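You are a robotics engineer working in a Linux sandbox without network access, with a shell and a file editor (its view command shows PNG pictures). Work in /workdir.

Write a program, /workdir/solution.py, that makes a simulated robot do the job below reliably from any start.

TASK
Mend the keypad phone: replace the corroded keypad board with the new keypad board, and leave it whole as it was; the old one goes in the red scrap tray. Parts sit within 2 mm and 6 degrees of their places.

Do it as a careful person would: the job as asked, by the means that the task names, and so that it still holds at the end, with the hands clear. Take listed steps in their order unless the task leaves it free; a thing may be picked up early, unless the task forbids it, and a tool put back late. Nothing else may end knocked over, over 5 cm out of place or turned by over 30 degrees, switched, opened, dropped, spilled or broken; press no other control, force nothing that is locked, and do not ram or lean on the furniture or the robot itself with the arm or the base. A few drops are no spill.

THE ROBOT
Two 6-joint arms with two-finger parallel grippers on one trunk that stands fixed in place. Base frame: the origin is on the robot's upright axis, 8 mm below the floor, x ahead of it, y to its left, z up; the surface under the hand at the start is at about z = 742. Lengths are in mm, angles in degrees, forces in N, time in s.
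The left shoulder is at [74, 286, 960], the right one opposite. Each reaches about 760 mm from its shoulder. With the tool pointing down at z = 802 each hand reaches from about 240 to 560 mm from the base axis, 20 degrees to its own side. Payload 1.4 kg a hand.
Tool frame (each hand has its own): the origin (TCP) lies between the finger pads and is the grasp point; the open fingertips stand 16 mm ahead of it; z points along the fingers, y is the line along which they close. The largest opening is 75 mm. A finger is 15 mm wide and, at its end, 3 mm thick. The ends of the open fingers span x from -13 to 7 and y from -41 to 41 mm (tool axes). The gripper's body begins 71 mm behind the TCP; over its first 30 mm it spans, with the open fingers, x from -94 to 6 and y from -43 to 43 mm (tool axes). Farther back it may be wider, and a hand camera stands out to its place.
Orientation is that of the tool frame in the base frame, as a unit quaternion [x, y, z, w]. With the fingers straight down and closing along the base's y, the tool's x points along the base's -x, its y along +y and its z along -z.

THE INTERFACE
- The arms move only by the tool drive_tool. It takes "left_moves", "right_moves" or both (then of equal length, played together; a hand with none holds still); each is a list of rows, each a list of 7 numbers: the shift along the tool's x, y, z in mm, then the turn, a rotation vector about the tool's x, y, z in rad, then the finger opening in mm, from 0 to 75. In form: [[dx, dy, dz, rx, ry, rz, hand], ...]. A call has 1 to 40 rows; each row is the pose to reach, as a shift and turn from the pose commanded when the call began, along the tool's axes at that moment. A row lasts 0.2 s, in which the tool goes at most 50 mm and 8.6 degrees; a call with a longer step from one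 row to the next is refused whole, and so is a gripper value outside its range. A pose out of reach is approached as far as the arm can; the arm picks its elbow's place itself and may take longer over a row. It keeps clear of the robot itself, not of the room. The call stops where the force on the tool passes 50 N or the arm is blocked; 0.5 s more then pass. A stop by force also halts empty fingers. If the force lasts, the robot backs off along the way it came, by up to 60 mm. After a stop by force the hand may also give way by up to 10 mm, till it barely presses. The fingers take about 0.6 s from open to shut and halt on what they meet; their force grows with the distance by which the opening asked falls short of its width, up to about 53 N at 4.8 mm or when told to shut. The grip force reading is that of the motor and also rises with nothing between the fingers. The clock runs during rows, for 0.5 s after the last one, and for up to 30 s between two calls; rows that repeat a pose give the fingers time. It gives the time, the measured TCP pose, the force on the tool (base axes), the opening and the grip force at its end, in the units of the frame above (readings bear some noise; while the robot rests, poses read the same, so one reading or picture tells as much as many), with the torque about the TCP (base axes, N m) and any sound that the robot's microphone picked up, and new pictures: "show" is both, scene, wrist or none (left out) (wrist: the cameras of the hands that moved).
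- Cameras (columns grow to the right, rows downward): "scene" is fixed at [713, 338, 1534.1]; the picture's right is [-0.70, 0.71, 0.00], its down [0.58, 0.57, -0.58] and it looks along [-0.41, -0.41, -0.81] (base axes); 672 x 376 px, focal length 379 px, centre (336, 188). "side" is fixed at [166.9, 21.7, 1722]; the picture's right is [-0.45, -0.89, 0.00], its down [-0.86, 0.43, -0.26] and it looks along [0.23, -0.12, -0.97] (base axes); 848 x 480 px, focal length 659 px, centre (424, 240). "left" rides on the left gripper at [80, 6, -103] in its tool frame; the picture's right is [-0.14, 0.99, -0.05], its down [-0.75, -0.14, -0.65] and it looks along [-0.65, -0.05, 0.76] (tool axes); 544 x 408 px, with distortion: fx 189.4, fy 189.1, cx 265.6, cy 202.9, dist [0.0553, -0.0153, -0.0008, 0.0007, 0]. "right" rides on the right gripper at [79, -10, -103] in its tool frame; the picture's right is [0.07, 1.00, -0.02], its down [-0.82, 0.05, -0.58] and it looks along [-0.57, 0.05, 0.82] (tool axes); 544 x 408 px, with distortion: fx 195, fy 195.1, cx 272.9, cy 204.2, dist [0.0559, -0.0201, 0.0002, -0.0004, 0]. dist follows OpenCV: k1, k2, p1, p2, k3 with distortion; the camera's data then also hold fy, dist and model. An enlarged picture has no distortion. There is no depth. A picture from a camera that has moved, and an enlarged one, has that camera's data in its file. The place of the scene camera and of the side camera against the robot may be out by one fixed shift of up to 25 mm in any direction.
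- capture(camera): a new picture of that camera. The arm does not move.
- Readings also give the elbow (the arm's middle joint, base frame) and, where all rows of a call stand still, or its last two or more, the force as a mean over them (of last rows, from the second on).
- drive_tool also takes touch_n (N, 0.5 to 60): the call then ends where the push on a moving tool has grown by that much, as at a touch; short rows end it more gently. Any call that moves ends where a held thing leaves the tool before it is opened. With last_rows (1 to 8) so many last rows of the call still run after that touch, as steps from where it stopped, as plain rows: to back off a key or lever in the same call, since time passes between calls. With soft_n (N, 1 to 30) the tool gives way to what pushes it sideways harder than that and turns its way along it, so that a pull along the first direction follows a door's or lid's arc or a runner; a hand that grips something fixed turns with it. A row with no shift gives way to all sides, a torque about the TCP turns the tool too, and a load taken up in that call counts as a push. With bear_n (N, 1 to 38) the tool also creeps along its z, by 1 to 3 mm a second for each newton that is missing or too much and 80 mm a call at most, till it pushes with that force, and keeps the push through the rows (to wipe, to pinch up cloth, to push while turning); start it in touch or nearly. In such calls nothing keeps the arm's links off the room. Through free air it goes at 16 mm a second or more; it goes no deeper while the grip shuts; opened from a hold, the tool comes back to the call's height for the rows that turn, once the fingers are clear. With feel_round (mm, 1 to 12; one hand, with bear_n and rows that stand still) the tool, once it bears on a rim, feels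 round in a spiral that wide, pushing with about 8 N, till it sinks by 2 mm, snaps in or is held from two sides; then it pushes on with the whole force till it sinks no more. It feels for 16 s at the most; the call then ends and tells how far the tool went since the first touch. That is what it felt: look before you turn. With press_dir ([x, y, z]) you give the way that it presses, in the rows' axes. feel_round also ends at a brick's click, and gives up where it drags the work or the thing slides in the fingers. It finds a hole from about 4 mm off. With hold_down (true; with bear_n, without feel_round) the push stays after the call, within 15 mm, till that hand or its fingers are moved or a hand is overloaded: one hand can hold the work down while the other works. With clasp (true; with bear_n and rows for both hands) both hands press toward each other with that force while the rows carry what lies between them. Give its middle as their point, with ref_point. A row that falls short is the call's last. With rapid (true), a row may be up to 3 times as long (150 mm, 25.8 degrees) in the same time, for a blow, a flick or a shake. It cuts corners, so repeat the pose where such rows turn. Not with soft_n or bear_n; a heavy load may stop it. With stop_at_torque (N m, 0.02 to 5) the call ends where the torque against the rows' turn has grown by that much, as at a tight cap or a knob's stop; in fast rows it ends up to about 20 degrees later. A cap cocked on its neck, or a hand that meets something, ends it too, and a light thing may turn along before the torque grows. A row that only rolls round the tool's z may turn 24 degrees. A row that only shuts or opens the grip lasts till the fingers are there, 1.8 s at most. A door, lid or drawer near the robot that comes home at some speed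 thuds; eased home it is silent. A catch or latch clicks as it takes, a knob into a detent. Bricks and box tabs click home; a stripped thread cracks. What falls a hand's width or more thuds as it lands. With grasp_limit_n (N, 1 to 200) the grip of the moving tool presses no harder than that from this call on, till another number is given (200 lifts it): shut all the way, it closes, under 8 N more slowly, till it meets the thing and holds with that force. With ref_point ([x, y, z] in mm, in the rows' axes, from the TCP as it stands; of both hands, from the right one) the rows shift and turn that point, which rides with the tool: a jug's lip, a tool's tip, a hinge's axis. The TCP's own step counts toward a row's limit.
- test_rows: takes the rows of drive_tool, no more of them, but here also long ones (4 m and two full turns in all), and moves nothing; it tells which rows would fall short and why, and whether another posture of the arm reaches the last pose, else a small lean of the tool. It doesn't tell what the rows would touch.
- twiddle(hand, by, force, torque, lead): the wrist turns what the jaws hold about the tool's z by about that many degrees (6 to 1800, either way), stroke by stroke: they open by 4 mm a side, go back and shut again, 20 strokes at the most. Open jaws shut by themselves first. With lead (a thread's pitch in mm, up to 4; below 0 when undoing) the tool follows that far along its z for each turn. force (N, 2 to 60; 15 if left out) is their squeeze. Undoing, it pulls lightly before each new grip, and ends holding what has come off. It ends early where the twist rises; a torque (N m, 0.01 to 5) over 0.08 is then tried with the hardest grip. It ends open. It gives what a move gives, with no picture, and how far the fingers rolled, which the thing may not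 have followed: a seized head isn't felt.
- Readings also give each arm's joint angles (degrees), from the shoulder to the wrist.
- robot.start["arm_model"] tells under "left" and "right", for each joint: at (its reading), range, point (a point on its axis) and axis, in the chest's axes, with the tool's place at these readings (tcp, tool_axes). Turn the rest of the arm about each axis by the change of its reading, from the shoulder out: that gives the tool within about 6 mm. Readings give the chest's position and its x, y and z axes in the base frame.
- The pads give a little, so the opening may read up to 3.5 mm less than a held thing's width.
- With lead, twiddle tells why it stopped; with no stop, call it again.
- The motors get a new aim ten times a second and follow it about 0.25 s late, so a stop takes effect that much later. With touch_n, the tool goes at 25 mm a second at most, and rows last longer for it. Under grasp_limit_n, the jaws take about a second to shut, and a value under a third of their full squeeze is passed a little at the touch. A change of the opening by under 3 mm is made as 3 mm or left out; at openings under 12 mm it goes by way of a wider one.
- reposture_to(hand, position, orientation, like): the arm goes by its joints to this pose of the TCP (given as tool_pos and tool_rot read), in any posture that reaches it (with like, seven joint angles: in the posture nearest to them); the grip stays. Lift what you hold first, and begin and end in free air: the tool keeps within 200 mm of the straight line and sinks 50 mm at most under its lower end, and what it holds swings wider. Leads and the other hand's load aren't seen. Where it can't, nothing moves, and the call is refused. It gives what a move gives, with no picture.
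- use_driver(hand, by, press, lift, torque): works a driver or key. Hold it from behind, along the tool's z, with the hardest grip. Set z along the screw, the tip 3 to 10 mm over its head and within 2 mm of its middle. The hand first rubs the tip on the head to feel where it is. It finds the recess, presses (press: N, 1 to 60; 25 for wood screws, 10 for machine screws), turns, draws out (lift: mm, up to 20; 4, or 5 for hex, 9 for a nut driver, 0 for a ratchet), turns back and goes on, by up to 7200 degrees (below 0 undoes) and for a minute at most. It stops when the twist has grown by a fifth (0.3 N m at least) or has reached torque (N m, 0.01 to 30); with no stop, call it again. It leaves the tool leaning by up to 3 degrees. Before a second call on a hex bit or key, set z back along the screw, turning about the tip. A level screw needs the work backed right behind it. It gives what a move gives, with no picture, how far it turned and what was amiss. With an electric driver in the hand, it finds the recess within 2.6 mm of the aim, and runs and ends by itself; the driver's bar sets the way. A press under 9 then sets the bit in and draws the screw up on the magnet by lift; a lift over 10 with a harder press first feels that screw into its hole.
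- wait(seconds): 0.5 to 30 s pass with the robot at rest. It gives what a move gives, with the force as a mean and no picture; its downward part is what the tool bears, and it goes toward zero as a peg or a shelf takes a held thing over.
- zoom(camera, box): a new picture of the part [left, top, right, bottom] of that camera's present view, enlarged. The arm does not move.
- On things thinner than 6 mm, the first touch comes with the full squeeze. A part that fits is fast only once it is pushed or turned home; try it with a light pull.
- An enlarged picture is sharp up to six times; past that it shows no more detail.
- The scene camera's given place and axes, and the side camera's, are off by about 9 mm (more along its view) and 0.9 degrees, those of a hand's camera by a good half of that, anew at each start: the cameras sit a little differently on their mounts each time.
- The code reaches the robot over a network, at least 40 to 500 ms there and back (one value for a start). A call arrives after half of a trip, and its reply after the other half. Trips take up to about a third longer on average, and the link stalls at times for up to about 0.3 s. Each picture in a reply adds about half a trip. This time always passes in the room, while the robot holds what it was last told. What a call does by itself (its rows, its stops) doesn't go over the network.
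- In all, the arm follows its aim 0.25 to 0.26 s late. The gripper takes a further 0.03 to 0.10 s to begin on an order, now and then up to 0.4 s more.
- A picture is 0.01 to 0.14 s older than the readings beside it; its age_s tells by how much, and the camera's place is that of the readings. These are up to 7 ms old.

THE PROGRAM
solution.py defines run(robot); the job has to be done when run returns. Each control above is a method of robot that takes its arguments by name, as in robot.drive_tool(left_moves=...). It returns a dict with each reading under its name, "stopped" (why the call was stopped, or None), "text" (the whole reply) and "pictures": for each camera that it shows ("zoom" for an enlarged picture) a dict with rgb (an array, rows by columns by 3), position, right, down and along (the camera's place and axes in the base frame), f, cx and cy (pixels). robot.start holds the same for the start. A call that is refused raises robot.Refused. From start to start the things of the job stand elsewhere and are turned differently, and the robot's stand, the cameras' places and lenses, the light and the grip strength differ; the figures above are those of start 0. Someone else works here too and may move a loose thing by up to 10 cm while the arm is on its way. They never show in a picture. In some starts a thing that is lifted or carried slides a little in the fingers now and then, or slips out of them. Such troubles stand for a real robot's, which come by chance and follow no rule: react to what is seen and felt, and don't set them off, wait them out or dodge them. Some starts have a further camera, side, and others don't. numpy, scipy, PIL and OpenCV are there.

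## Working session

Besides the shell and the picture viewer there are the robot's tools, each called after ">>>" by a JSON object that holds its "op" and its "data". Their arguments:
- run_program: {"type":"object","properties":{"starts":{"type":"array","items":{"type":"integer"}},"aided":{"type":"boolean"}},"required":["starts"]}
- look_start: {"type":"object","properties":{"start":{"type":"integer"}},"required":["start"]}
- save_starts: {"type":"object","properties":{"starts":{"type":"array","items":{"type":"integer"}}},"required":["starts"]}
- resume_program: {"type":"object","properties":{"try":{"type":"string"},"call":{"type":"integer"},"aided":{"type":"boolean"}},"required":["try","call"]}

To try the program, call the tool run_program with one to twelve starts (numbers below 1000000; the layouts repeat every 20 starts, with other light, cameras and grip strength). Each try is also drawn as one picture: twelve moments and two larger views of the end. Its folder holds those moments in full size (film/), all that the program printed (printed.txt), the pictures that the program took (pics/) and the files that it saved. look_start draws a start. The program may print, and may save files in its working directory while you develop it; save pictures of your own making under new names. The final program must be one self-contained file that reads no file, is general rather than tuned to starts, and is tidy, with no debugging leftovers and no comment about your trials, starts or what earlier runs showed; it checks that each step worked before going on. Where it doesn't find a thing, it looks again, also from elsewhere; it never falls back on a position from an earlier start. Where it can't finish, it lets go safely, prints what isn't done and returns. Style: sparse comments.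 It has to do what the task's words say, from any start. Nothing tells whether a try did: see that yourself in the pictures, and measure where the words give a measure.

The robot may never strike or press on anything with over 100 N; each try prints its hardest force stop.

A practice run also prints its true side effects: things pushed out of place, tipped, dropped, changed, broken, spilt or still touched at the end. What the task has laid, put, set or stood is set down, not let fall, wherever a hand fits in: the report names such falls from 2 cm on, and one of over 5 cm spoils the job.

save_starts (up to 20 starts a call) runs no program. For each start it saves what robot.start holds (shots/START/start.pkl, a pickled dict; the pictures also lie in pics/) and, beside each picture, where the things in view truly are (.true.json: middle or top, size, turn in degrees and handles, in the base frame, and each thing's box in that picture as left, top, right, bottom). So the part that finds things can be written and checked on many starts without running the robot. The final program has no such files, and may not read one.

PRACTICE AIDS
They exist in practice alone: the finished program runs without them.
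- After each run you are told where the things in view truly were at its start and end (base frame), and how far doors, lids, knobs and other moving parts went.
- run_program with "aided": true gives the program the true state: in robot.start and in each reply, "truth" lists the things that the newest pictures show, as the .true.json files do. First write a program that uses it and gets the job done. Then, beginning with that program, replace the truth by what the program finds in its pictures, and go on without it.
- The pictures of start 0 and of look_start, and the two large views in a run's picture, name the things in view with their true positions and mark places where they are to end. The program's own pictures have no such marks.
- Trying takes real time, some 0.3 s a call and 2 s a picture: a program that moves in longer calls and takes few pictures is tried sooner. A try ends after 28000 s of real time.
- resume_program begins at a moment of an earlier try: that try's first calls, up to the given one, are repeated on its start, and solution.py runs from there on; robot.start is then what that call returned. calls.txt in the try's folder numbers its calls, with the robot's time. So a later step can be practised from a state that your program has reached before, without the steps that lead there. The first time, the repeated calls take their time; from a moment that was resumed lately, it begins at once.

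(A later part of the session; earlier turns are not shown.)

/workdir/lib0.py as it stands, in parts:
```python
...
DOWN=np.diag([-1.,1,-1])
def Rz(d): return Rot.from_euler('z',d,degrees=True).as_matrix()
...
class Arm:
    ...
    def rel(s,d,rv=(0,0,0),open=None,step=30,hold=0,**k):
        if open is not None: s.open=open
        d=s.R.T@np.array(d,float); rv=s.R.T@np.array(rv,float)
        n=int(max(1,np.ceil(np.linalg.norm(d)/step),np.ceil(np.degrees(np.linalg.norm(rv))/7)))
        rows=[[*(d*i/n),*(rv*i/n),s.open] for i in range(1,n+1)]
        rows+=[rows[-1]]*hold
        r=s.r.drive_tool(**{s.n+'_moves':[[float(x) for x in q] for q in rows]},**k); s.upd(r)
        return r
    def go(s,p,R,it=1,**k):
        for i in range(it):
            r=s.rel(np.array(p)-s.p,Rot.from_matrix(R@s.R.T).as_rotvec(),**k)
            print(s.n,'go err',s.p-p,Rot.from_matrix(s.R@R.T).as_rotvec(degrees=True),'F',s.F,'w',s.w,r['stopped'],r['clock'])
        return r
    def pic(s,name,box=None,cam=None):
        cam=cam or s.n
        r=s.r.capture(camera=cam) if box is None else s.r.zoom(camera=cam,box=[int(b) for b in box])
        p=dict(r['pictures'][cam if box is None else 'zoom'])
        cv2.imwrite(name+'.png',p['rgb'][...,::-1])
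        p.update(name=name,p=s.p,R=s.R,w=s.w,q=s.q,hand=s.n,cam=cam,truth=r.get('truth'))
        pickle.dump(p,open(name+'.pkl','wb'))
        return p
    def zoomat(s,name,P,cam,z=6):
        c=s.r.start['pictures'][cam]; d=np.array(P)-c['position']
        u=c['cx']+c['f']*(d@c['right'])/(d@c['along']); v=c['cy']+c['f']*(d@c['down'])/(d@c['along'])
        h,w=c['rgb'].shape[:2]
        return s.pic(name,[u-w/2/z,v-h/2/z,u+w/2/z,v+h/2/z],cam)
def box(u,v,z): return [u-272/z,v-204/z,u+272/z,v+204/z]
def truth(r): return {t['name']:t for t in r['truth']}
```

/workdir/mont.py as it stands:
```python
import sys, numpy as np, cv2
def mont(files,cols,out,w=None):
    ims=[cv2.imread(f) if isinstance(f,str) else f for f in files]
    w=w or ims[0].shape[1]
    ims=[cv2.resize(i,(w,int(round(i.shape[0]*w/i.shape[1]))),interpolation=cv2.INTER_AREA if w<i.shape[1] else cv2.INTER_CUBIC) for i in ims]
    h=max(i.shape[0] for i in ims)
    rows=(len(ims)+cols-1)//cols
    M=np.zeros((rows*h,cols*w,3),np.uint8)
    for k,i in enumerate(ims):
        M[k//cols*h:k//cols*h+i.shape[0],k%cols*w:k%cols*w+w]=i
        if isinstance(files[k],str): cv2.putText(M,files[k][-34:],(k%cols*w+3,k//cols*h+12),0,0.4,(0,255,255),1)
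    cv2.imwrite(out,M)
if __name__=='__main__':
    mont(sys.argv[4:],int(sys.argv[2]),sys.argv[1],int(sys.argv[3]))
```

```bash
cd /workdir; R=runs/003_start0; cut -c1-170 $R/printed.txt | head -95;  python3 mont.py view/a.png 3 660 $R/a.png $R/a2.png $R/sc.png $R/w50.png $R/w25.png $R/w0.png $R/sc0.png
```

```text
left go err [0.2 1.1 0. ] [0.57 0.23 0.11] F [ 2.2 -1.3  1. ] w 75.0 None 2.0
right go err [-3.3 -2.1  3.7] [0.25 0.21 0.33] F [-3.8 -2.6 -0.3] w 75.0 None 4.2
right go err [ 1.8  0.6 -1. ] [ 0.26  0.32 -0.14] F [-1.2 -2.   0.3] w 75.0 None 5.0
right go err [ 2.5  1.  -1.3] [-0.02 -0.23 -0.02] F [0.9 0.5 0.8] w 75.0 None 5.8
right go err [-1.2 -0.5 -3.8] [-0.32  0.26 -0.02] F [ 3.5  0.7 -0.3] w 75.0 None 6.5
clock: 6.5
left_tool_pos: [300.1, 251.2, 950.0]
left_tool_rot: [-0.002, 1.0, 0.005, -0.002]
left_force: [1.1, -0.8, 1.1]
left_wrist_torque: [0.02, 0.02, 0.0]
left_gripper_width: 75.0
left_gripper_force: 0.1
left_joint angles: [10.1, 4.3, 0.0, 107.0, 69.0, 90.6, 10.3]
left_elbow: [99.0, 292.9, 1223.3]
right_tool_pos: [396.8, -104.5, 832.2]
right_tool_rot: [0.096, 0.995, -0.003, -0.002]
right_force: [3.5, 0.7, -0.3]
right_wrist_torque: [0.03, 0.05, 0.02]
right_gripper_width: 75.0
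right_gripper_force: 0.1
right_joint angles: [26.3, 40.0, 0.0, 84.7, 55.7, 90.2, 37.2]
right_elbow: [230.2, -216.0, 1162.0]
right joints allow a turn about the tool's z of: [80.0, -160.0]
chest position: [0.1, 0.0, 960.0]
chest axes: [[1.0, 0.0, 0.0], [0.0, 1.0, 0.0], [0.0, 0.0, 1.0]]
50.1
24.9
0.0
0 1 [ 0.   0.1 -0.1] [26.3 40.1  0.  84.6 55.8 90.1 37.5] [0.8 0.  0. ] 14.1
0 1 [ 0.1 -0.2  0.1] [26.2 40.1  0.  84.6 55.8 90.1 37.5] [ 0.9 -0.7 -0.6] 14.9
0 1 [ 0.3 -0.2  0. ] [26.2 40.1  0.  84.6 55.8 90.1 37.4] [-0.8 -0.9 -1.4] 15.7
0 1 [1.5 0.6 0.8] [26.2 40.1  0.  84.2 55.9 90.1 37.5] [-0.8 -1.9 -1.4] 16.5
0 1 [2.6 0.7 1.8] [26.1 40.2  0.  83.7 56.  90.1 37.4] [-2.  -0.7 -0.3] 17.2
0 1 [1.6 0.6 1. ] [26.1 40.2  0.  83.3 56.1 90.1 37.4] [-2.5 -0.8 -0.2] 18.0
0 -1 [-0.1 -0.1  0.1] [26.1 40.2  0.  83.4 56.  90.1 37.4] [-1.2 -0.6  0. ] 18.8
0 -1 [-0.2  0.4  0. ] [26.2 40.1  0.  83.4 56.  90.1 37.5] [-1.2 -0.2 -0.7] 19.6
0 -1 [-1.1 -0.3 -0.5] [26.2 40.1  0.  83.7 55.9 90.1 37.5] [1.5 0.8 1.8] 20.4
0 -1 [0. 0. 0.] [26.2 40.1  0.  83.7 55.9 90.1 37.5] [1.7 0.5 0.4] 21.2
0 -1 [-3.4 -1.1 -2.5] [26.2 40.1  0.  84.4 55.7 90.1 37.5] [1.1 1.3 0. ] 22.0
0 -1 [-1.4 -0.7 -1.7] [26.3 40.   0.  84.9 55.5 90.1 37.5] [ 2.   0.7 -0.1] 22.8
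0 -1 [-1.3 -0.3 -1. ] [26.3 40.   0.  85.2 55.4 90.1 37.5] [ 2.7  1.  -1.3] 23.6
0 -1 [-0.2  0.3  0.3] [26.4 39.9  0.  85.2 55.4 90.1 37.5] [ 2.6  1.8 -0.4] 24.4
0 -1 [-1.2 -0.7 -0.5] [26.4 39.8  0.  85.6 55.3 90.1 37.5] [ 2.4  0.6 -0.5] 25.1
0 -1 [-1.8  0.9  0.5] [26.6 39.6  0.  85.9 55.3 90.1 37.6] [2.2 2.  0. ] 25.9
0 1 [0. 0. 0.] [26.6 39.6  0.  85.9 55.3 90.1 37.6] [2.3 0.  0.5] 26.7
0 1 [ 0.1 -0.1  0. ] [26.5 39.6  0.  85.8 55.3 90.1 37.6] [0.5 0.5 0. ] 27.5
0 1 [ 0.3 -0.3 -0.1] [26.5 39.6  0.  85.8 55.3 90.1 37.6] [ 0.9  0.6 -0.8] 28.3
0 1 [0.4 0.  0.2] [26.5 39.7  0.  85.7 55.4 90.1 37.6] [-0.9  0.  -0.7] 29.1
1 1 [1.6 1.5 1.2] [26.5 39.7  0.  85.3 55.4 90.1 37.6] [-0.9 -1.6 -1.6] 29.9
1 1 [-0.1  0.3  0. ] [26.6 39.7  0.  85.3 55.4 90.1 37.6] [-0.8 -0.4 -0.8] 30.6
1 1 [1.2 1.  1.1] [26.6 39.7  0.  85.  55.5 90.1 37.7] [-0.7 -0.6 -0.3] 31.4
1 1 [-0.2  1.3  0.5] [26.8 39.7  0.  84.9 55.5 90.1 37.8] [-1.6 -0.6  0.1] 32.2
1 1 [-0.3  1.3  0. ] [27.  39.7  0.  84.9 55.5 90.1 38. ] [-1.4 -0.6 -0.6] 33.0
1 1 [1.4 0.9 1. ] [27.  39.7  0.  84.5 55.5 90.1 38. ] [-1.2 -1.2 -0.4] 33.8
1 -1 [ 0.1 -0.3  0.1] [26.9 39.7  0.  84.5 55.5 90.1 38. ] [-1.7 -1.5 -0.9] 34.6
1 -1 [ 0.  -0.2 -0.1] [26.9 39.7  0.  84.6 55.5 90.1 38. ] [ 0.1 -1.7 -0.5] 35.4
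1 -1 [ 0.7 -1.3 -0.1] [26.7 39.7  0.  84.6 55.5 90.1 38. ] [-1.  -0.5  0.6] 36.1
1 -1 [ 0.1 -0.1 -0.1] [26.7 39.7  0.  84.6 55.5 90.1 37.9] [-0.6  0.1  0.2] 36.9
1 -1 [ 0.1 -0.2  0.2] [26.7 39.6  0.  84.6 55.5 90.1 37.9] [ 1.7 -0.1 -0.8] 37.7
1 -1 [-1.3 -0.6 -0.6] [26.7 39.6  0.  84.9 55.4 90.1 37.9] [3.  0.9 0.4] 38.5
1 -1 [ 0.1 -0.2 -0.2] [26.7 39.7  0.  84.8 55.5 90.1 38. ] [ 0.  -0.3 -0.7] 39.3
1 -1 [ 0.7 -1.5  0. ] [26.4 39.7  0.  84.9 55.5 90.1 37.8] [1.9 0.7 0. ] 40.1
1 -1 [ 0.2 -0.4  0. ] [26.4 39.6  0.  84.9 55.4 90.1 37.8] [ 1.4  0.7 -0.6] 40.9
1 -1 [-1.  -1.4 -0.9] [26.2 39.6  0.  85.2 55.4 90.1 37.6] [1.8 1.6 1. ] 41.7
1 1 [0. 0. 0.] [26.2 39.6  0.  85.2 55.4 90.1 37.6] [1.6 0.9 0.2] 42.4
1 1 [-0.1  0.3  0.1] [26.3 39.6  0.  85.2 55.4 90.1 37.7] [ 0.3  1.2 -0.8] 43.2
1 1 [-0.3  0.4 -0.3] [26.4 39.7  0.  85.2 55.5 90.1 37.7] [ 0.   0.4 -1.4] 44.0
1 1 [-0.3  0.6  0.1] [26.5 39.6  0.  85.2 55.4 90.1 37.7] [ 0.6 -0.9 -0.1] 44.8
2 1 [ 0.1 -0.3  0. ] [26.4 39.7  0.  85.1 55.5 90.1 37.7] [ 1.2  0.1 -0.3] 45.6
2 1 [-0.3 -0.2  0.1] [26.4 39.7  0.  85.1 55.6 90.1 37.7] [-0.3 -0.2 -0.6] 46.4
2 1 [-0.6  0.   0. ] [26.4 39.6  0.  85.2 55.7 90.1 37.7] [ 0.3  0.6 -1.4] 47.2
2 1 [-0.6 -0.7  0.7] [26.4 39.7  0.  85.  56.  90.1 37.7] [-0.5  0.1 -1. ] 47.9
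2 1 [0.1 0.  0.4] [26.4 39.7  0.  85.  56.1 90.1 37.7] [-0.9  0.5 -0.5] 48.7
2 1 [ 0.1 -0.2  0. ] [26.4 39.6  0.  84.9 56.2 90.1 37.7] [ 1.1 -0.2 -1.4] 49.5
2 -1 [ 0.   0.1 -0.3] [26.4 39.7  0.  84.9 56.2 90.1 37.7] [-0.8  0.1 -0.8] 50.3
2 -1 [0.  0.  0.1] [26.4 39.7  0.  84.9 56.2 90.1 37.7] [-1.4  0.5 -0.8] 51.1
2 -1 [0. 0. 0.] [26.4 39.7  0.  84.9 56.2 90.1 37.7] [ 0.3 -0.2 -0.3] 51.9
2 -1 [-0.2  0.4  0. ] [26.5 39.7  0.  85.  56.1 90.1 37.7] [ 0.  -0.1 -1.3] 52.7
2 -1 [ 0.1 -0.1  0. ] [26.4 39.7  0.  84.9 56.1 90.1 37.7] [ 0.3  0.2 -0.4] 53.5
2 -1 [ 0.4  0.1 -0.1] [26.4 39.7  0.  85.  56.  90.1 37.7] [0.4 0.5 0.3] 54.2
2 -1 [ 1.5  1.1 -0.2] [26.5 39.6  0.  85.  55.5 90.1 37.7] [1.1 0.3 0.2] 55.0
2 -1 [ 0.1 -0.1  0. ] [26.4 39.6  0.  85.  55.5 90.1 37.7] [0.  0.6 0.4] 55.8
2 -1 [ 0.7  0.4 -0.3] [26.4 39.6  0.  85.  55.3 90.1 37.7] [ 1.1 -0.2  0.3] 56.6
2 -1 [ 0.5  0.2 -0.1] [26.4 39.7  0.  85.  55.2 90.1 37.7] [0.1 0.3 0.5] 57.4
2 1 [-0.2  0.2  0.1] [26.5 39.6  0.  85.  55.2 90.1 37.7] [ 0.7 -0.4  0.4] 58.2
2 1 [-0.1  0.2  0.2] [26.5 39.6  0.  85.  55.2 90.1 37.7] [ 1.   0.3 -0.2] 59.0
2 1 [ 0.1 -0.2 -0.2] [26.5 39.6  0.  85.  55.2 90.1 37.7] [0.5 0.8 0.1] 59.8
2 1 [ 0.1 -0.4  0. ] [26.4 39.7  0.  85.  55.3 90.1 37.7] [ 0.9 -0.2 -0.3] 60.6
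{'stopped': None, 'text': 'right hand would fall short: row 1, 2 (row 1: joint 4 at its end (1 is at the shoulder); short by 151.0 mm and 0.0 degrees; no clear posture re
```

View /workdir/view/a.png

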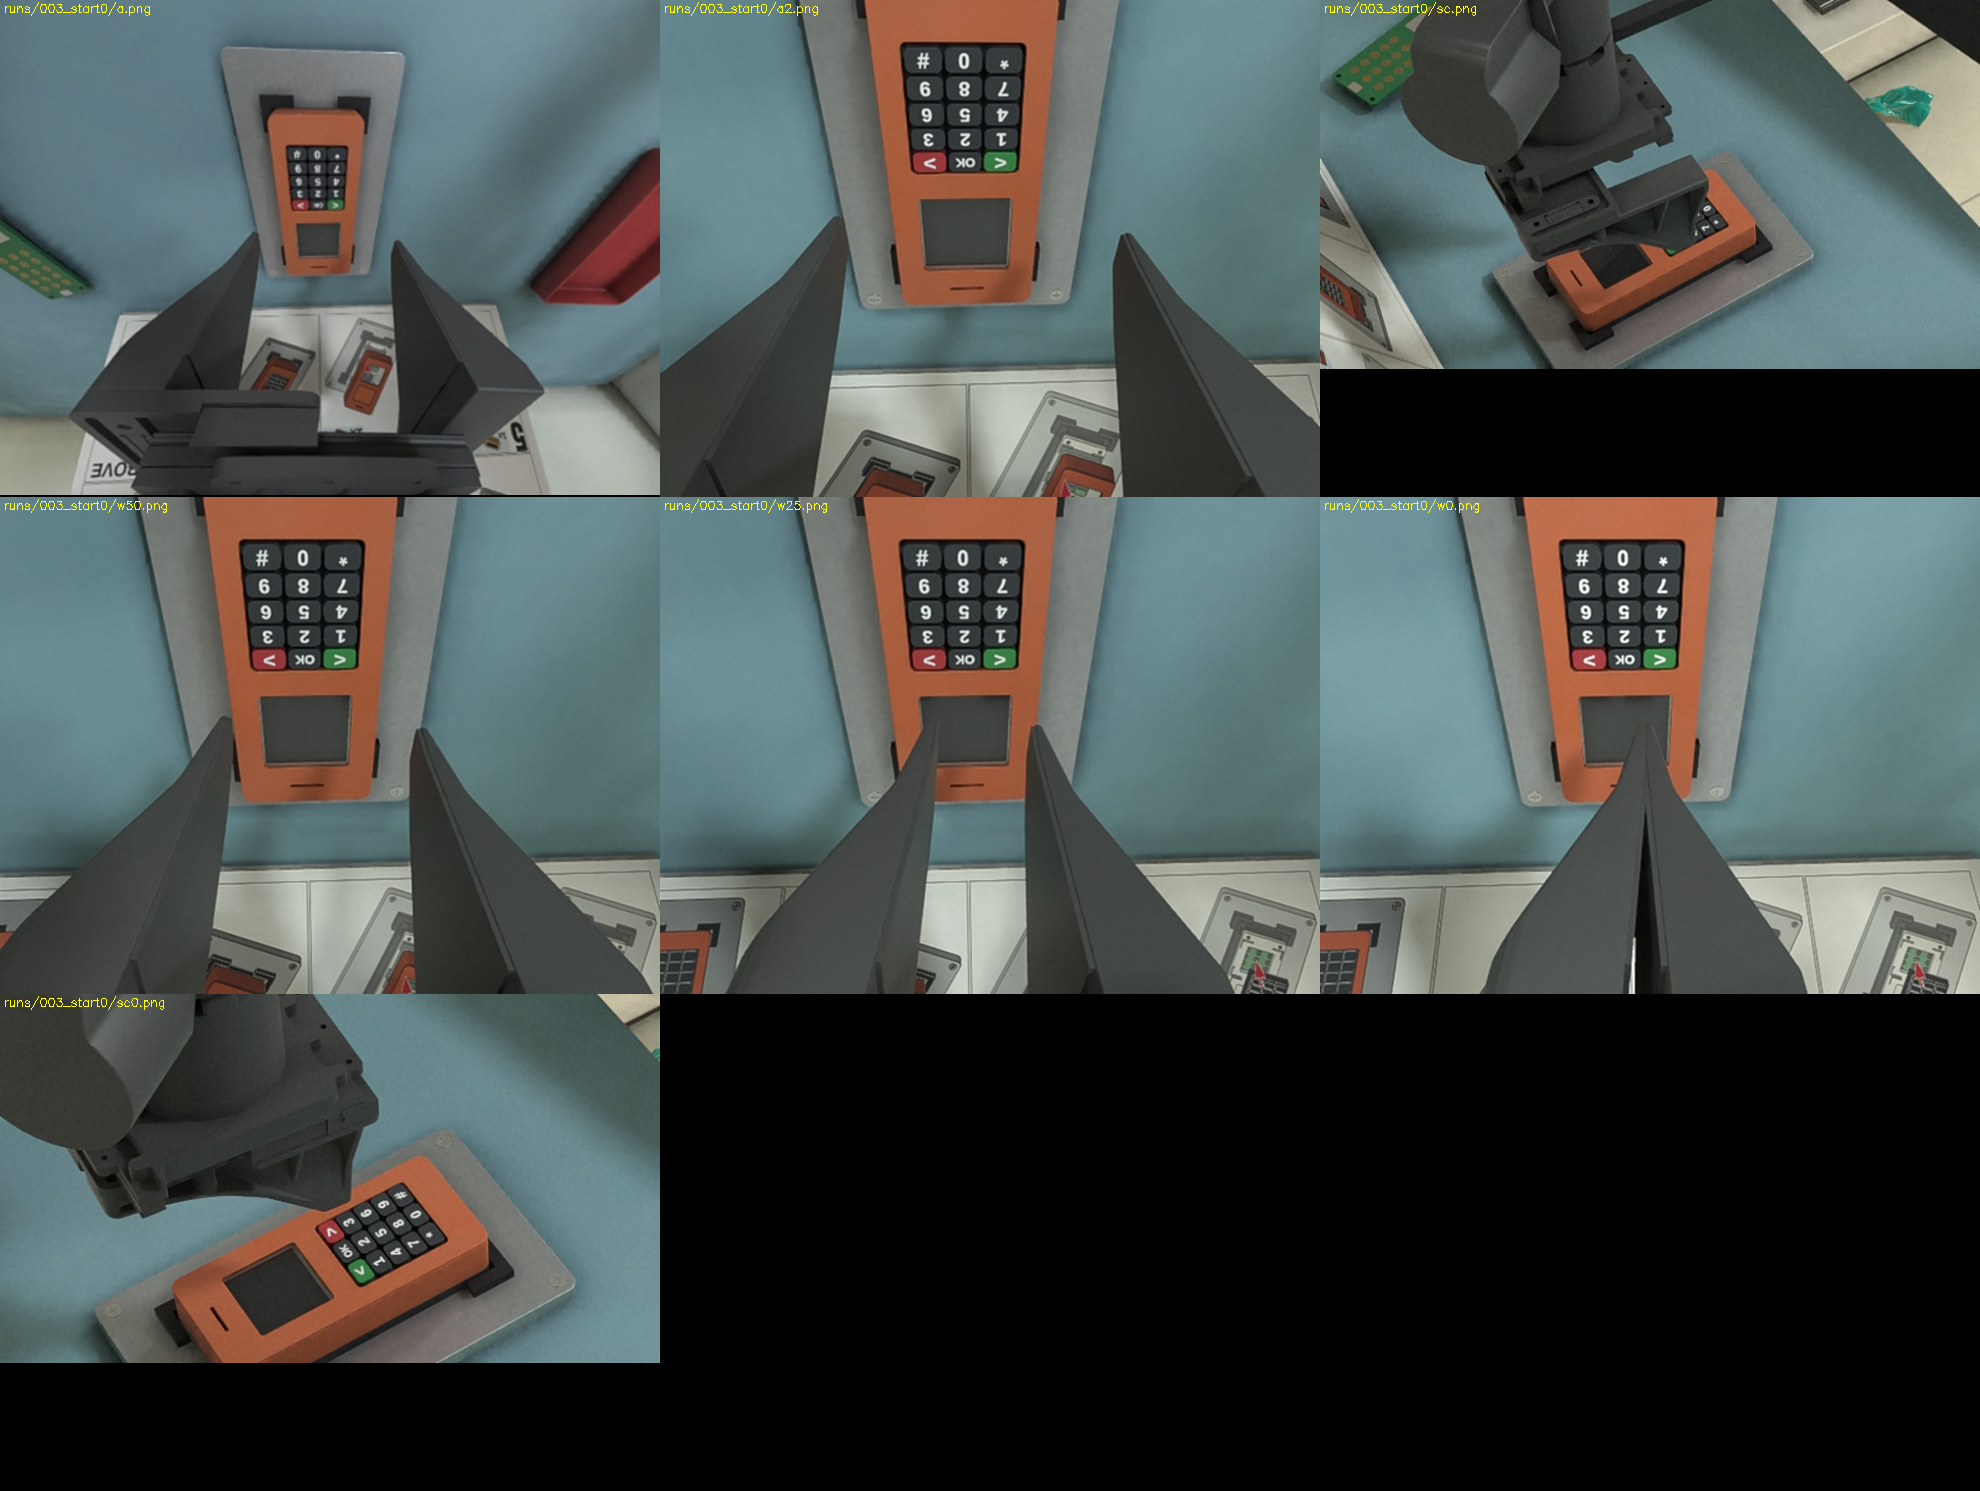

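```bash
cd /workdir; cat > e2.py <<'E'
def run(robot):
    T=truth(robot.start); c=np.array(T['orange front cover']['centre']); yaw=T['orange front cover']['yaw']+90
    R=Arm(robot,'right'); L=Arm(robot,'left')
    L.go([300,250,950],DOWN)
    R.zoomat('side0',c,'side',4); R.zoomat('scene0',c,'scene',6)
    R.zoomat('nb',T['new keypad board']['centre'],'scene',6)
    RR=Rz(yaw)@DOWN
    r=R.go(c+[0,0,50],RR,it=2)
    R.pic('a',box(272,150,1.8))
    r=R.go(c+[0,0,25],RR,it=1)
    R.pic('b',box(272,150,1.8))
    for w in (75,):
        R.pic('fl',box(212,205,6)); R.pic('fr',box(326,210,6))
    for i in range(12):
        r=R.rel([0,0,-3]); print(R.p,R.F,R.q)
        if R.F[2]>4: break
    R.pic('c',box(272,160,1.8)); R.zoomat('scene1',c,'scene',6)
E
cat lib0.py e2.py > solution.py
```

```text
(no output)
```

>>> {"op": "run_program", "data": {"starts": [0], "aided": true}}

```text
start 0: the program ran to its end; ended at 16 s after 24 calls; force stops 0; side effects: none; picture: runs/004_start0/film.png
truly, at the start (base frame, mm): new keypad board middle [394.0, -358.0, 752.0], turned 97.0 degrees; grey rubber keypad middle [374.0, -99.0, 772.0], turned -101.0 degrees; small phone display middle [420.0, -108.0, 770.0], turned -101.0 degrees; black back shell middle [398.0, -104.0, 759.0], turned -101.0 degrees; orange front cover middle [398.0, -104.0, 766.0], turned -101.0 degrees; scrap top [499.0, 174.0, 746.0], turned -106.0 degrees; narrow board rest middle [389.0, -360.0, 746.0], turned -90.0 degrees; red scrap tray middle [499.0, 174.0, 755.0], turned -106.0 degrees; leaflet middle [632.0, -152.0, 877.0], turned -102.0 degrees
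truly, at the end (base frame, mm): new keypad board middle [394.0, -358.0, 752.0], turned 97.0 degrees; grey rubber keypad middle [374.0, -99.0, 772.0], turned -101.0 degrees; small phone display middle [420.0, -108.0, 770.0], turned -101.0 degrees; black back shell middle [398.0, -104.0, 759.0], turned -101.0 degrees; orange front cover middle [398.0, -104.0, 766.0], turned -101.0 degrees; scrap top [499.0, 174.0, 746.0], turned -106.0 degrees; leaflet middle [632.0, -152.0, 877.0], turned -102.0 degrees; narrow board rest middle [389.0, -360.0, 746.0], turned -90.0 degrees; red scrap tray middle [499.0, 174.0, 755.0], turned -106.0 degrees
left go err [0.2 1.1 0. ] [0.57 0.23 0.11] F [ 2.2 -1.3  1. ] w 75.0 None 2.0
right go err [-2.8 -1.6  2.5] [0.26 0.32 0.22] F [ 1.  -0.3 -0.5] w 75.0 None 4.9
right go err [0.2 0.  0.3] [ 0.35  0.08 -0.14] F [-1.2 -2.   0.5] w 75.0 None 5.7
right go err [5.8 2.7 3.3] [ 0.37 -0.96 -0.14] F [-1.8 -0.1  1.1] w 75.0 None 6.6
[ 403.7 -101.4  791.5] [-0.1 -0.6  0.1] [26.2 44.1  0.  87.3 47.6 90.2 37.3]
[ 403.3 -101.8  788.3] [-0.1  0.7  1.2] [26.2 44.3  0.  87.8 46.9 90.2 37.3]
[ 403.1 -101.8  785.2] [-0.3 -0.9  1.4] [26.2 44.8  0.  87.8 46.7 90.2 37.3]
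[ 403.3 -101.8  782.3] [ 1.1  0.1 -0.1] [26.2 45.   0.  88.  46.  90.2 37.3]
[ 403.1 -101.7  780.3] [-0.1 -0.6  0.5] [26.2 45.2  0.  88.2 45.6 90.2 37.3]
[ 403.6 -101.3  776.8] [0.8 0.4 0.8] [26.3 45.6  0.  88.3 45.1 90.2 37.4]
[ 403.9 -101.1  773.5] [ 0.1 -0.2  1.3] [26.3 46.1  0.  88.3 44.7 90.2 37.4]
[ 403.4 -101.3  771.1] [ 0.2 -0.9  0.1] [26.3 46.2  0.  88.6 44.1 90.2 37.4]
[ 403.  -101.7  769. ] [-0.8 -0.7  4. ] [26.3 46.6  0.  88.6 44.  90.2 37.4]
[ 403.1 -102.   769.1] [ 0.1 -0.4  3.6] [26.2 46.6  0.  88.6 44.  90.2 37.4]
[ 403.3 -102.1  769. ] [-2.1 -1.3  5.3] [26.2 46.6  0.  88.6 44.  90.2 37.4]
```

```bash
cd /workdir; R=runs/004_start0; python3 mont.py view/a.png 3 660 $R/a.png $R/b.png $R/c.png $R/fl.png $R/fr.png $R/scene0.png $R/scene1.png $R/nb.png
```

```text
(no output)
```

View /workdir/view/a.png

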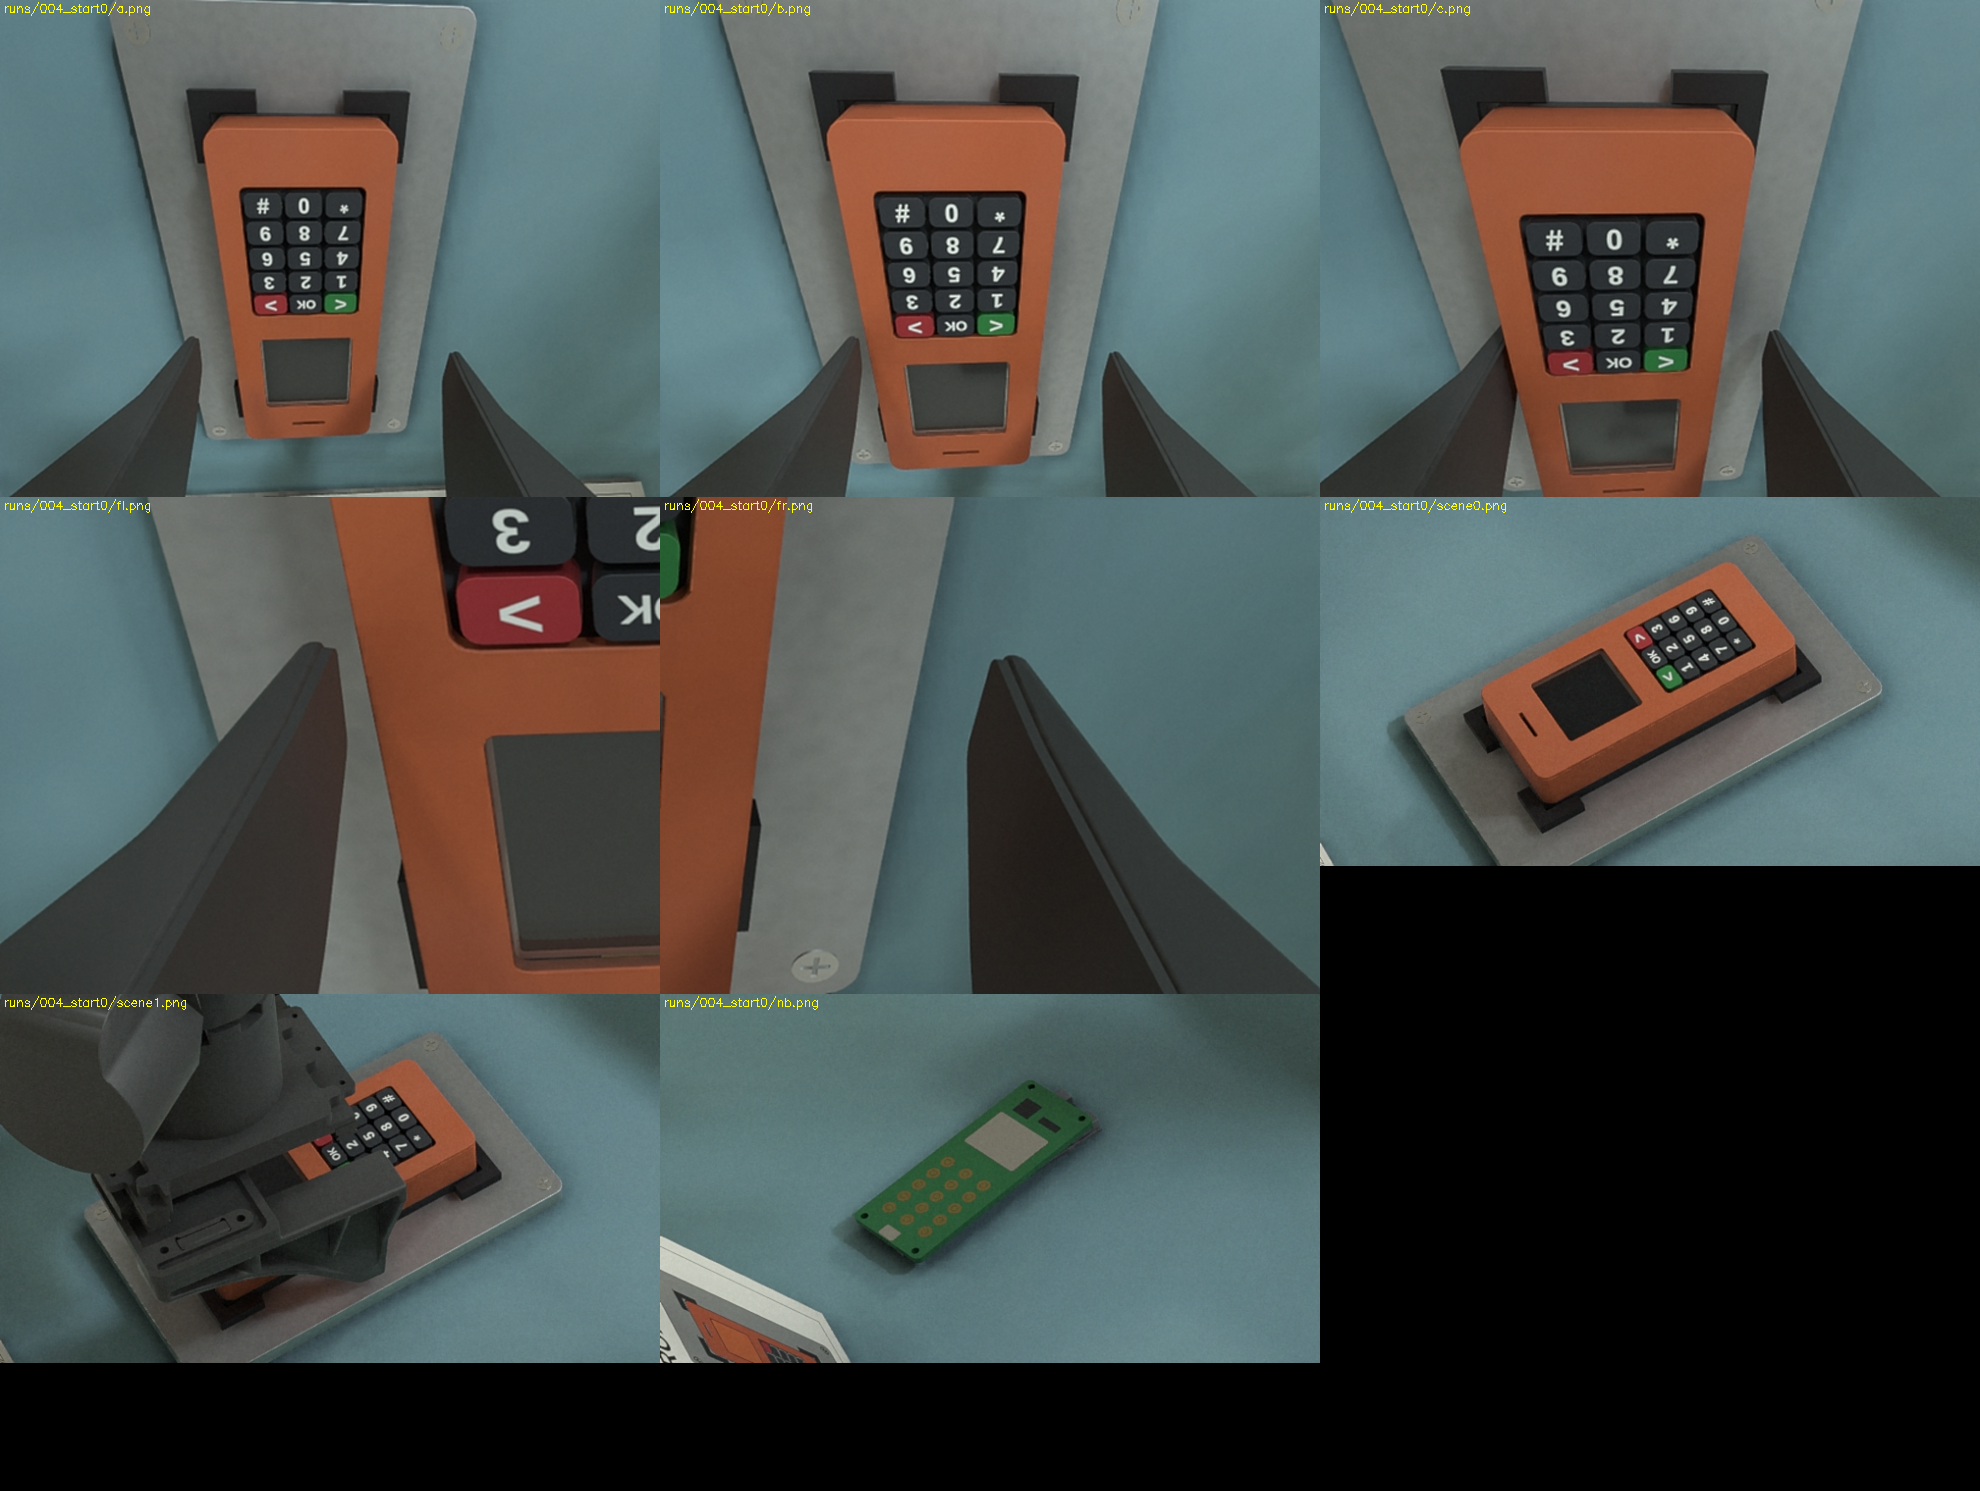

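```bash
cd /workdir; cat > e3.py <<'E'
def run(robot):
    c=np.array([398,-104,766.]); RR=Rz(-11)@DOWN
    R=Arm(robot,'right'); L=Arm(robot,'left')
    L.go([300,250,950],DOWN)
    R.go(c+[0,4,50],RR,it=2)
    R.go(c+[0,4,25],RR,step=10)
    R.go(c+[0,4,15],RR,step=5)
    R.rel([0,0,0],open=0,hold=3,grasp_limit_n=25); print(R.w,R.last['right_gripper_force'],R.p)
    R.pic('g',box(272,160,1.8))
    for i in range(8):
        r=R.rel([0,0,5]); print(R.p,R.F,R.w,[l for l in r['text'].split('\n') if not l.startswith(('left_','right_','chest'))])
    R.pic('h',box(272,160,1.8)); R.zoomat('scene1',c,'scene',6)
    R.go(c+[-30,-130,60],RR)
    R.zoomat('scene2',c,'scene',6); R.zoomat('side2',c,'side',5)
    print(R.pic('i')['truth'])
E
cat lib0.py e3.py > solution.py
```

```text
(no output)
```

>>> {"op": "run_program", "data": {"starts": [0], "aided": true}}

```text
start 0: the program ran to its end; ended at 21 s after 21 calls; force stops 0; side effects: none; picture: runs/005_start0/film.png
truly, at the start (base frame, mm): new keypad board middle [394.0, -358.0, 752.0], turned 97.0 degrees; grey rubber keypad middle [374.0, -99.0, 772.0], turned -101.0 degrees; small phone display middle [420.0, -108.0, 770.0], turned -101.0 degrees; black back shell middle [398.0, -104.0, 759.0], turned -101.0 degrees; orange front cover middle [398.0, -104.0, 766.0], turned -101.0 degrees; scrap top [499.0, 174.0, 746.0], turned -106.0 degrees; narrow board rest middle [389.0, -360.0, 746.0], turned -90.0 degrees; red scrap tray middle [499.0, 174.0, 755.0], turned -106.0 degrees; leaflet middle [632.0, -152.0, 877.0], turned -102.0 degrees
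truly, at the end (base frame, mm): new keypad board middle [394.0, -358.0, 752.0], turned 97.0 degrees; white mid frame middle [397.0, -104.0, 766.0], turned -101.0 degrees; grey rubber keypad middle [373.0, -98.0, 772.0], turned -101.0 degrees; small phone display middle [420.0, -108.0, 770.0], turned -101.0 degrees; gold earpiece middle [448.0, -113.0, 770.0], turned -101.0 degrees; black back shell middle [398.0, -104.0, 759.0], turned -101.0 degrees; orange front cover middle [398.0, -104.0, 766.0], turned -101.0 degrees; scrap top [499.0, 174.0, 746.0], turned -106.0 degrees; narrow board rest middle [389.0, -360.0, 746.0], turned -90.0 degrees; leaflet middle [632.0, -152.0, 877.0], turned -102.0 degrees; red scrap tray middle [499.0, 174.0, 755.0], turned -106.0 degrees
 -3.6  4.7] 0.0 ['clock: 14.3', "right joints allow a turn about the tool's z of: [80.0, -160.0]"]
[ 396.9 -120.4  793.2] [ 1.7 -2.4  4.2] 0.0 ['clock: 15.1', "right joints allow a turn about the tool's z of: [80.0, -160.0]"]
[ 396.9 -120.4  793.3] [ 1.1 -1.9  2.8] 0.0 ['clock: 15.8', "right joints allow a turn about the tool's z of: [80.0, -160.0]"]
[ 398.2 -110.8  793. ] [ 2.   0.4 -0.5] 0.0 ['clock: 16.6', "right joints allow a turn about the tool's z of: [80.0, -160.0]"]
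[ 393.2 -109.3  796.7] [ 2.7  0.6 -2.5] 0.0 ['clock: 17.4', "right joints allow a turn about the tool's z of: [80.0, -160.0]"]
[ 392.4 -108.1  801.1] [-0.9 -0.6  0.5] 0.0 ['clock: 18.2', "right joints allow a turn about the tool's z of: [80.0, -160.0]"]
[ 392.5 -108.4  806.8] [ 0.7 -0.5 -1.4] 0.0 ['clock: 19.0', "right joints allow a turn about the tool's z of: [80.0, -160.0]"]
right go err [2.9 3.8 1.9] [ 0.21 -0.25 -0.25] F [2.5 0.4 0. ] w 0.0 None 20.9
[{'name': 'new keypad board', 'centre': [394.0, -358.0, 752.0], 'size': [43.0, 111.0, 3.0], 'yaw': 97.0, 'tilt': 0, 'foot_top_z': [750.0, 753.0]}, {'name': 'white mid frame', 'centre': [397.0, -104.0, 766.0], 'size': [45.0, 115.0, 6.0], 'yaw': -101.0, 'tilt': 0, 'foot_top_z': [763.0, 769.0]}, {'name': 'grey rubber keypad', 'centre': [373.0, -98.0, 772.0], 'size': [40.0, 45.0, 10.0], 'yaw': -101.0, 'tilt': 0, 'foot_top_z': [767.0, 777.0]}, {'name': 'small phone display', 'centre': [420.0, -108.0, 770.0], 'size': [36.0, 40.0, 6.0], 'yaw': -101.0, 'tilt': 0, 'foot_top_z': [767.0, 773.0]}, {'name': 'gold earpiece', 'centre': [448.0, -113.0, 770.0], 'size': [16.0, 8.0, 6.0], 'yaw': -101.0, 'tilt': 0, 'foot_top_z': [767.0, 773.0]}, {'name': 'black back shell', 'centre': [398.0, -104.0, 759.0], 'size': [53.0, 121.0, 18.0], 'yaw': -101.0, 'tilt': 0, 'foot_top_z': [751.0, 768.0]}, {'name': 'orange front cover', 'centre': [398.0, -104.0, 766.0], 'size': [53.0, 121.0, 19.0], 'yaw': -101.0, 'tilt': 0, 'foot_top_z': [757.0, 776.0]}, {'name': 'scrap', 'top': [499.0, 174.0, 746.0], 'size': [92.0, 151.0], 'yaw': -106.0}, {'name': 'narrow board rest', 'centre': [389.0, -360.0, 746.0], 'size': [31.0, 112.0, 7.0], 'yaw': -90.0, 'tilt': 0, 'foot_top_z': [742.0, 750.0]}, {'name': 'leaflet', 'centre': [632.0, -152.0, 877.0], 'size': [424.0,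 195.0, 268.0], 'yaw': -102.0, 'tilt': 0, 'foot_top_z': [743.0, 1011.0]}, {'name': 'red scrap tray', 'centre': [499.0, 174.0, 755.0], 'size': [98.0, 157.0, 25.0], 'yaw': -106.0, 'tilt': 0, 'foot_top_z': [743.0, 767.0]}]
```

```bash
cd /workdir; R=runs/005_start0; head -20 $R/printed.txt | cut -c1-200; python3 mont.py view/a.png 3 660 $R/g.png $R/h.png $R/scene1.png $R/scene2.png $R/side2.png
```

```text
left go err [ 0.1  0.7 -0.5] [0.57 0.23 0.11] F [ 1.6 -1.3  0.8] w 75.0 None 2.0
right go err [-4.1 -2.5  2.7] [0.28 0.55 0.09] F [-3.6 -2.5 -0.2] w 75.0 None 4.4
right go err [1.7 0.5 0.1] [ 0.2  -0.36  0.22] F [-2.2 -2.4  0.2] w 75.0 None 5.2
right go err [5.5 2.8 3.5] [ 0.29 -0.6  -0.25] F [-0.4  0.1  1.6] w 75.0 None 6.3
right go err [ 5.2  2.7 13.2] [ 0.28 -0.72 -0.25] F [ 3.1  0.7 10.3] w 75.0 None 7.5
0.0 40.9 [ 396.7 -120.2  793.1]
[ 396.8 -120.3  793.1] [ 0.4 -3.7  5.9] 0.0 ['clock: 13.5', "right joints allow a turn about the tool's z of: [80.0, -160.0]"]
[ 396.8 -120.3  793.2] [ 0.6 -3.6  4.7] 0.0 ['clock: 14.3', "right joints allow a turn about the tool's z of: [80.0, -160.0]"]
[ 396.9 -120.4  793.2] [ 1.7 -2.4  4.2] 0.0 ['clock: 15.1', "right joints allow a turn about the tool's z of: [80.0, -160.0]"]
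[ 396.9 -120.4  793.3] [ 1.1 -1.9  2.8] 0.0 ['clock: 15.8', "right joints allow a turn about the tool's z of: [80.0, -160.0]"]
[ 398.2 -110.8  793. ] [ 2.   0.4 -0.5] 0.0 ['clock: 16.6', "right joints allow a turn about the tool's z of: [80.0, -160.0]"]
[ 393.2 -109.3  796.7] [ 2.7  0.6 -2.5] 0.0 ['clock: 17.4', "right joints allow a turn about the tool's z of: [80.0, -160.0]"]
[ 392.4 -108.1  801.1] [-0.9 -0.6  0.5] 0.0 ['clock: 18.2', "right joints allow a turn about the tool's z of: [80.0, -160.0]"]
[ 392.5 -108.4  806.8] [ 0.7 -0.5 -1.4] 0.0 ['clock: 19.0', "right joints allow a turn about the tool's z of: [80.0, -160.0]"]
right go err [2.9 3.8 1.9] [ 0.21 -0.25 -0.25] F [2.5 0.4 0. ] w 0.0 None 20.9
[{'name': 'new keypad board', 'centre': [394.0, -358.0, 752.0], 'size': [43.0, 111.0, 3.0], 'yaw': 97.0, 'tilt': 0, 'foot_top_z': [750.0, 753.0]}, {'name': 'white mid frame', 'centre': [397.0, -104.0,
```

View /workdir/view/a.png

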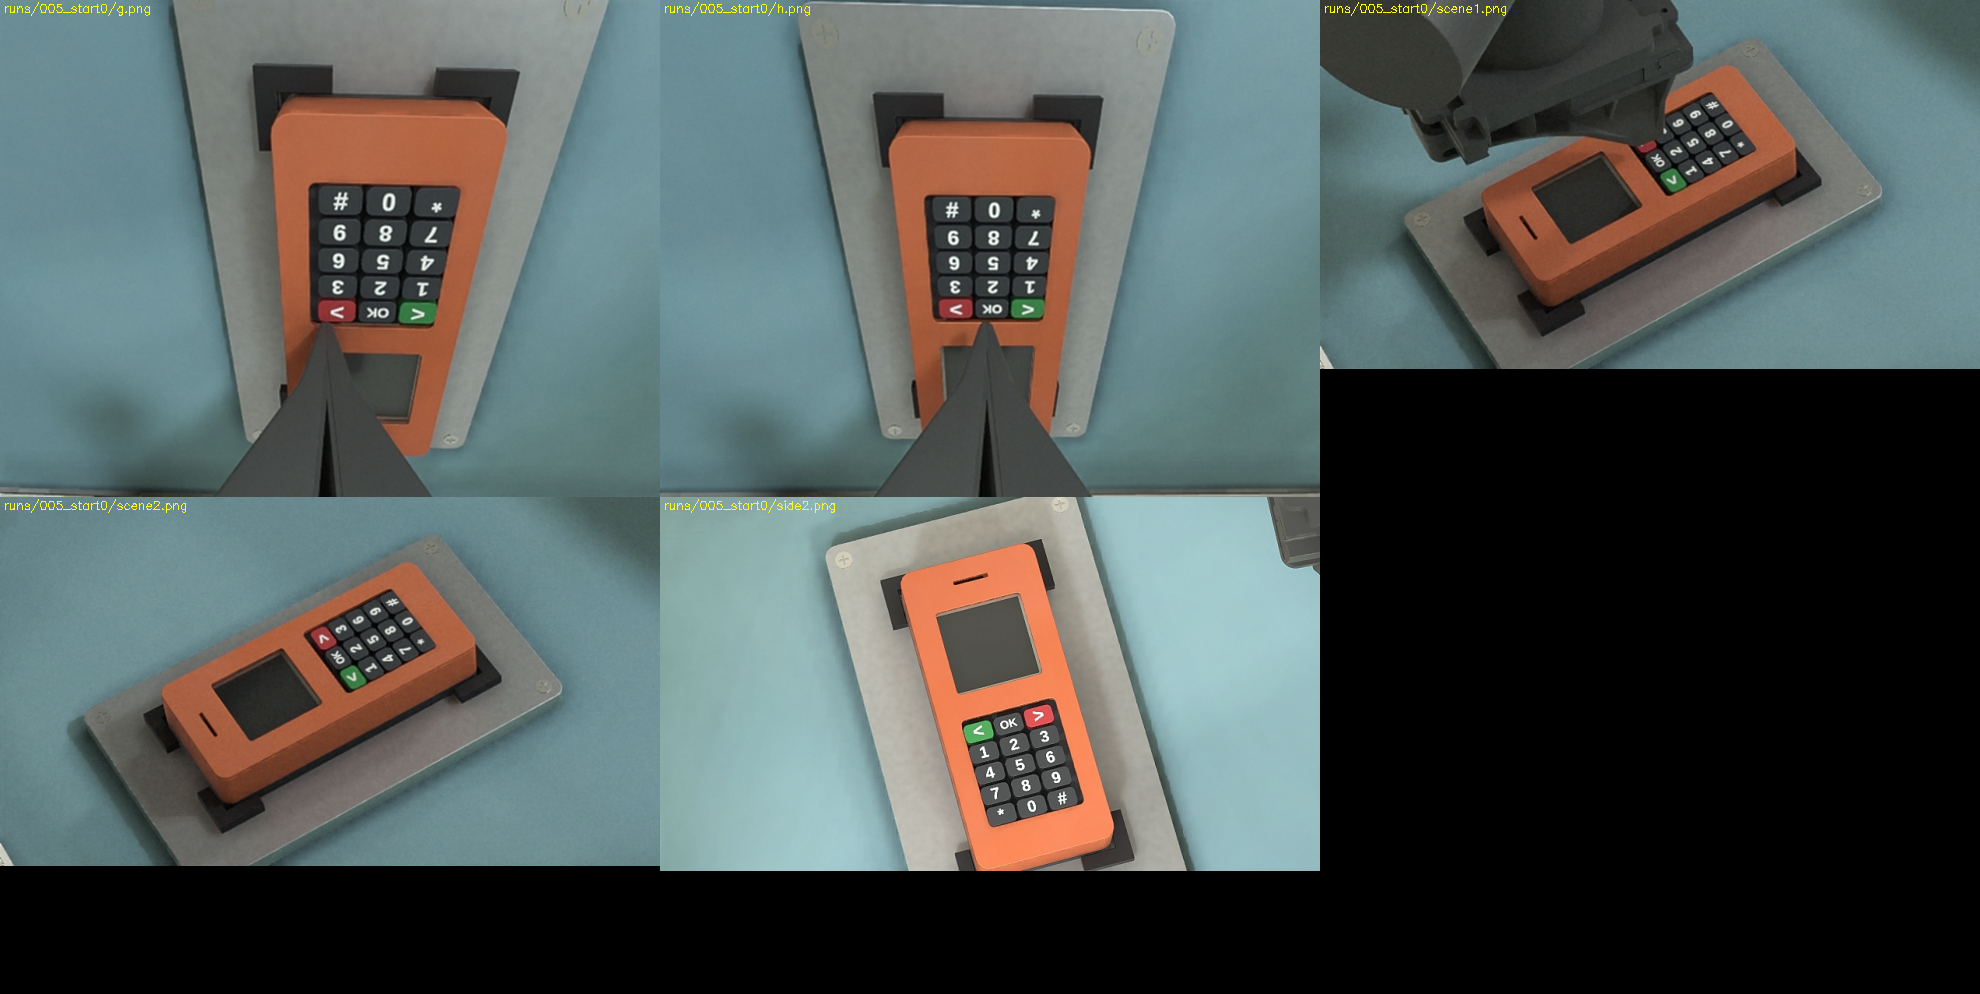

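```bash
cd /workdir; sed -i 's/c+\[0,4,/c+[-4,-6,/' e3.py; sed -i "s/    print(R.pic('i')\['truth'\])/    print('.'*1500)/" e3.py; cat lib0.py e3.py > solution.py
```

```text
(no output)
```

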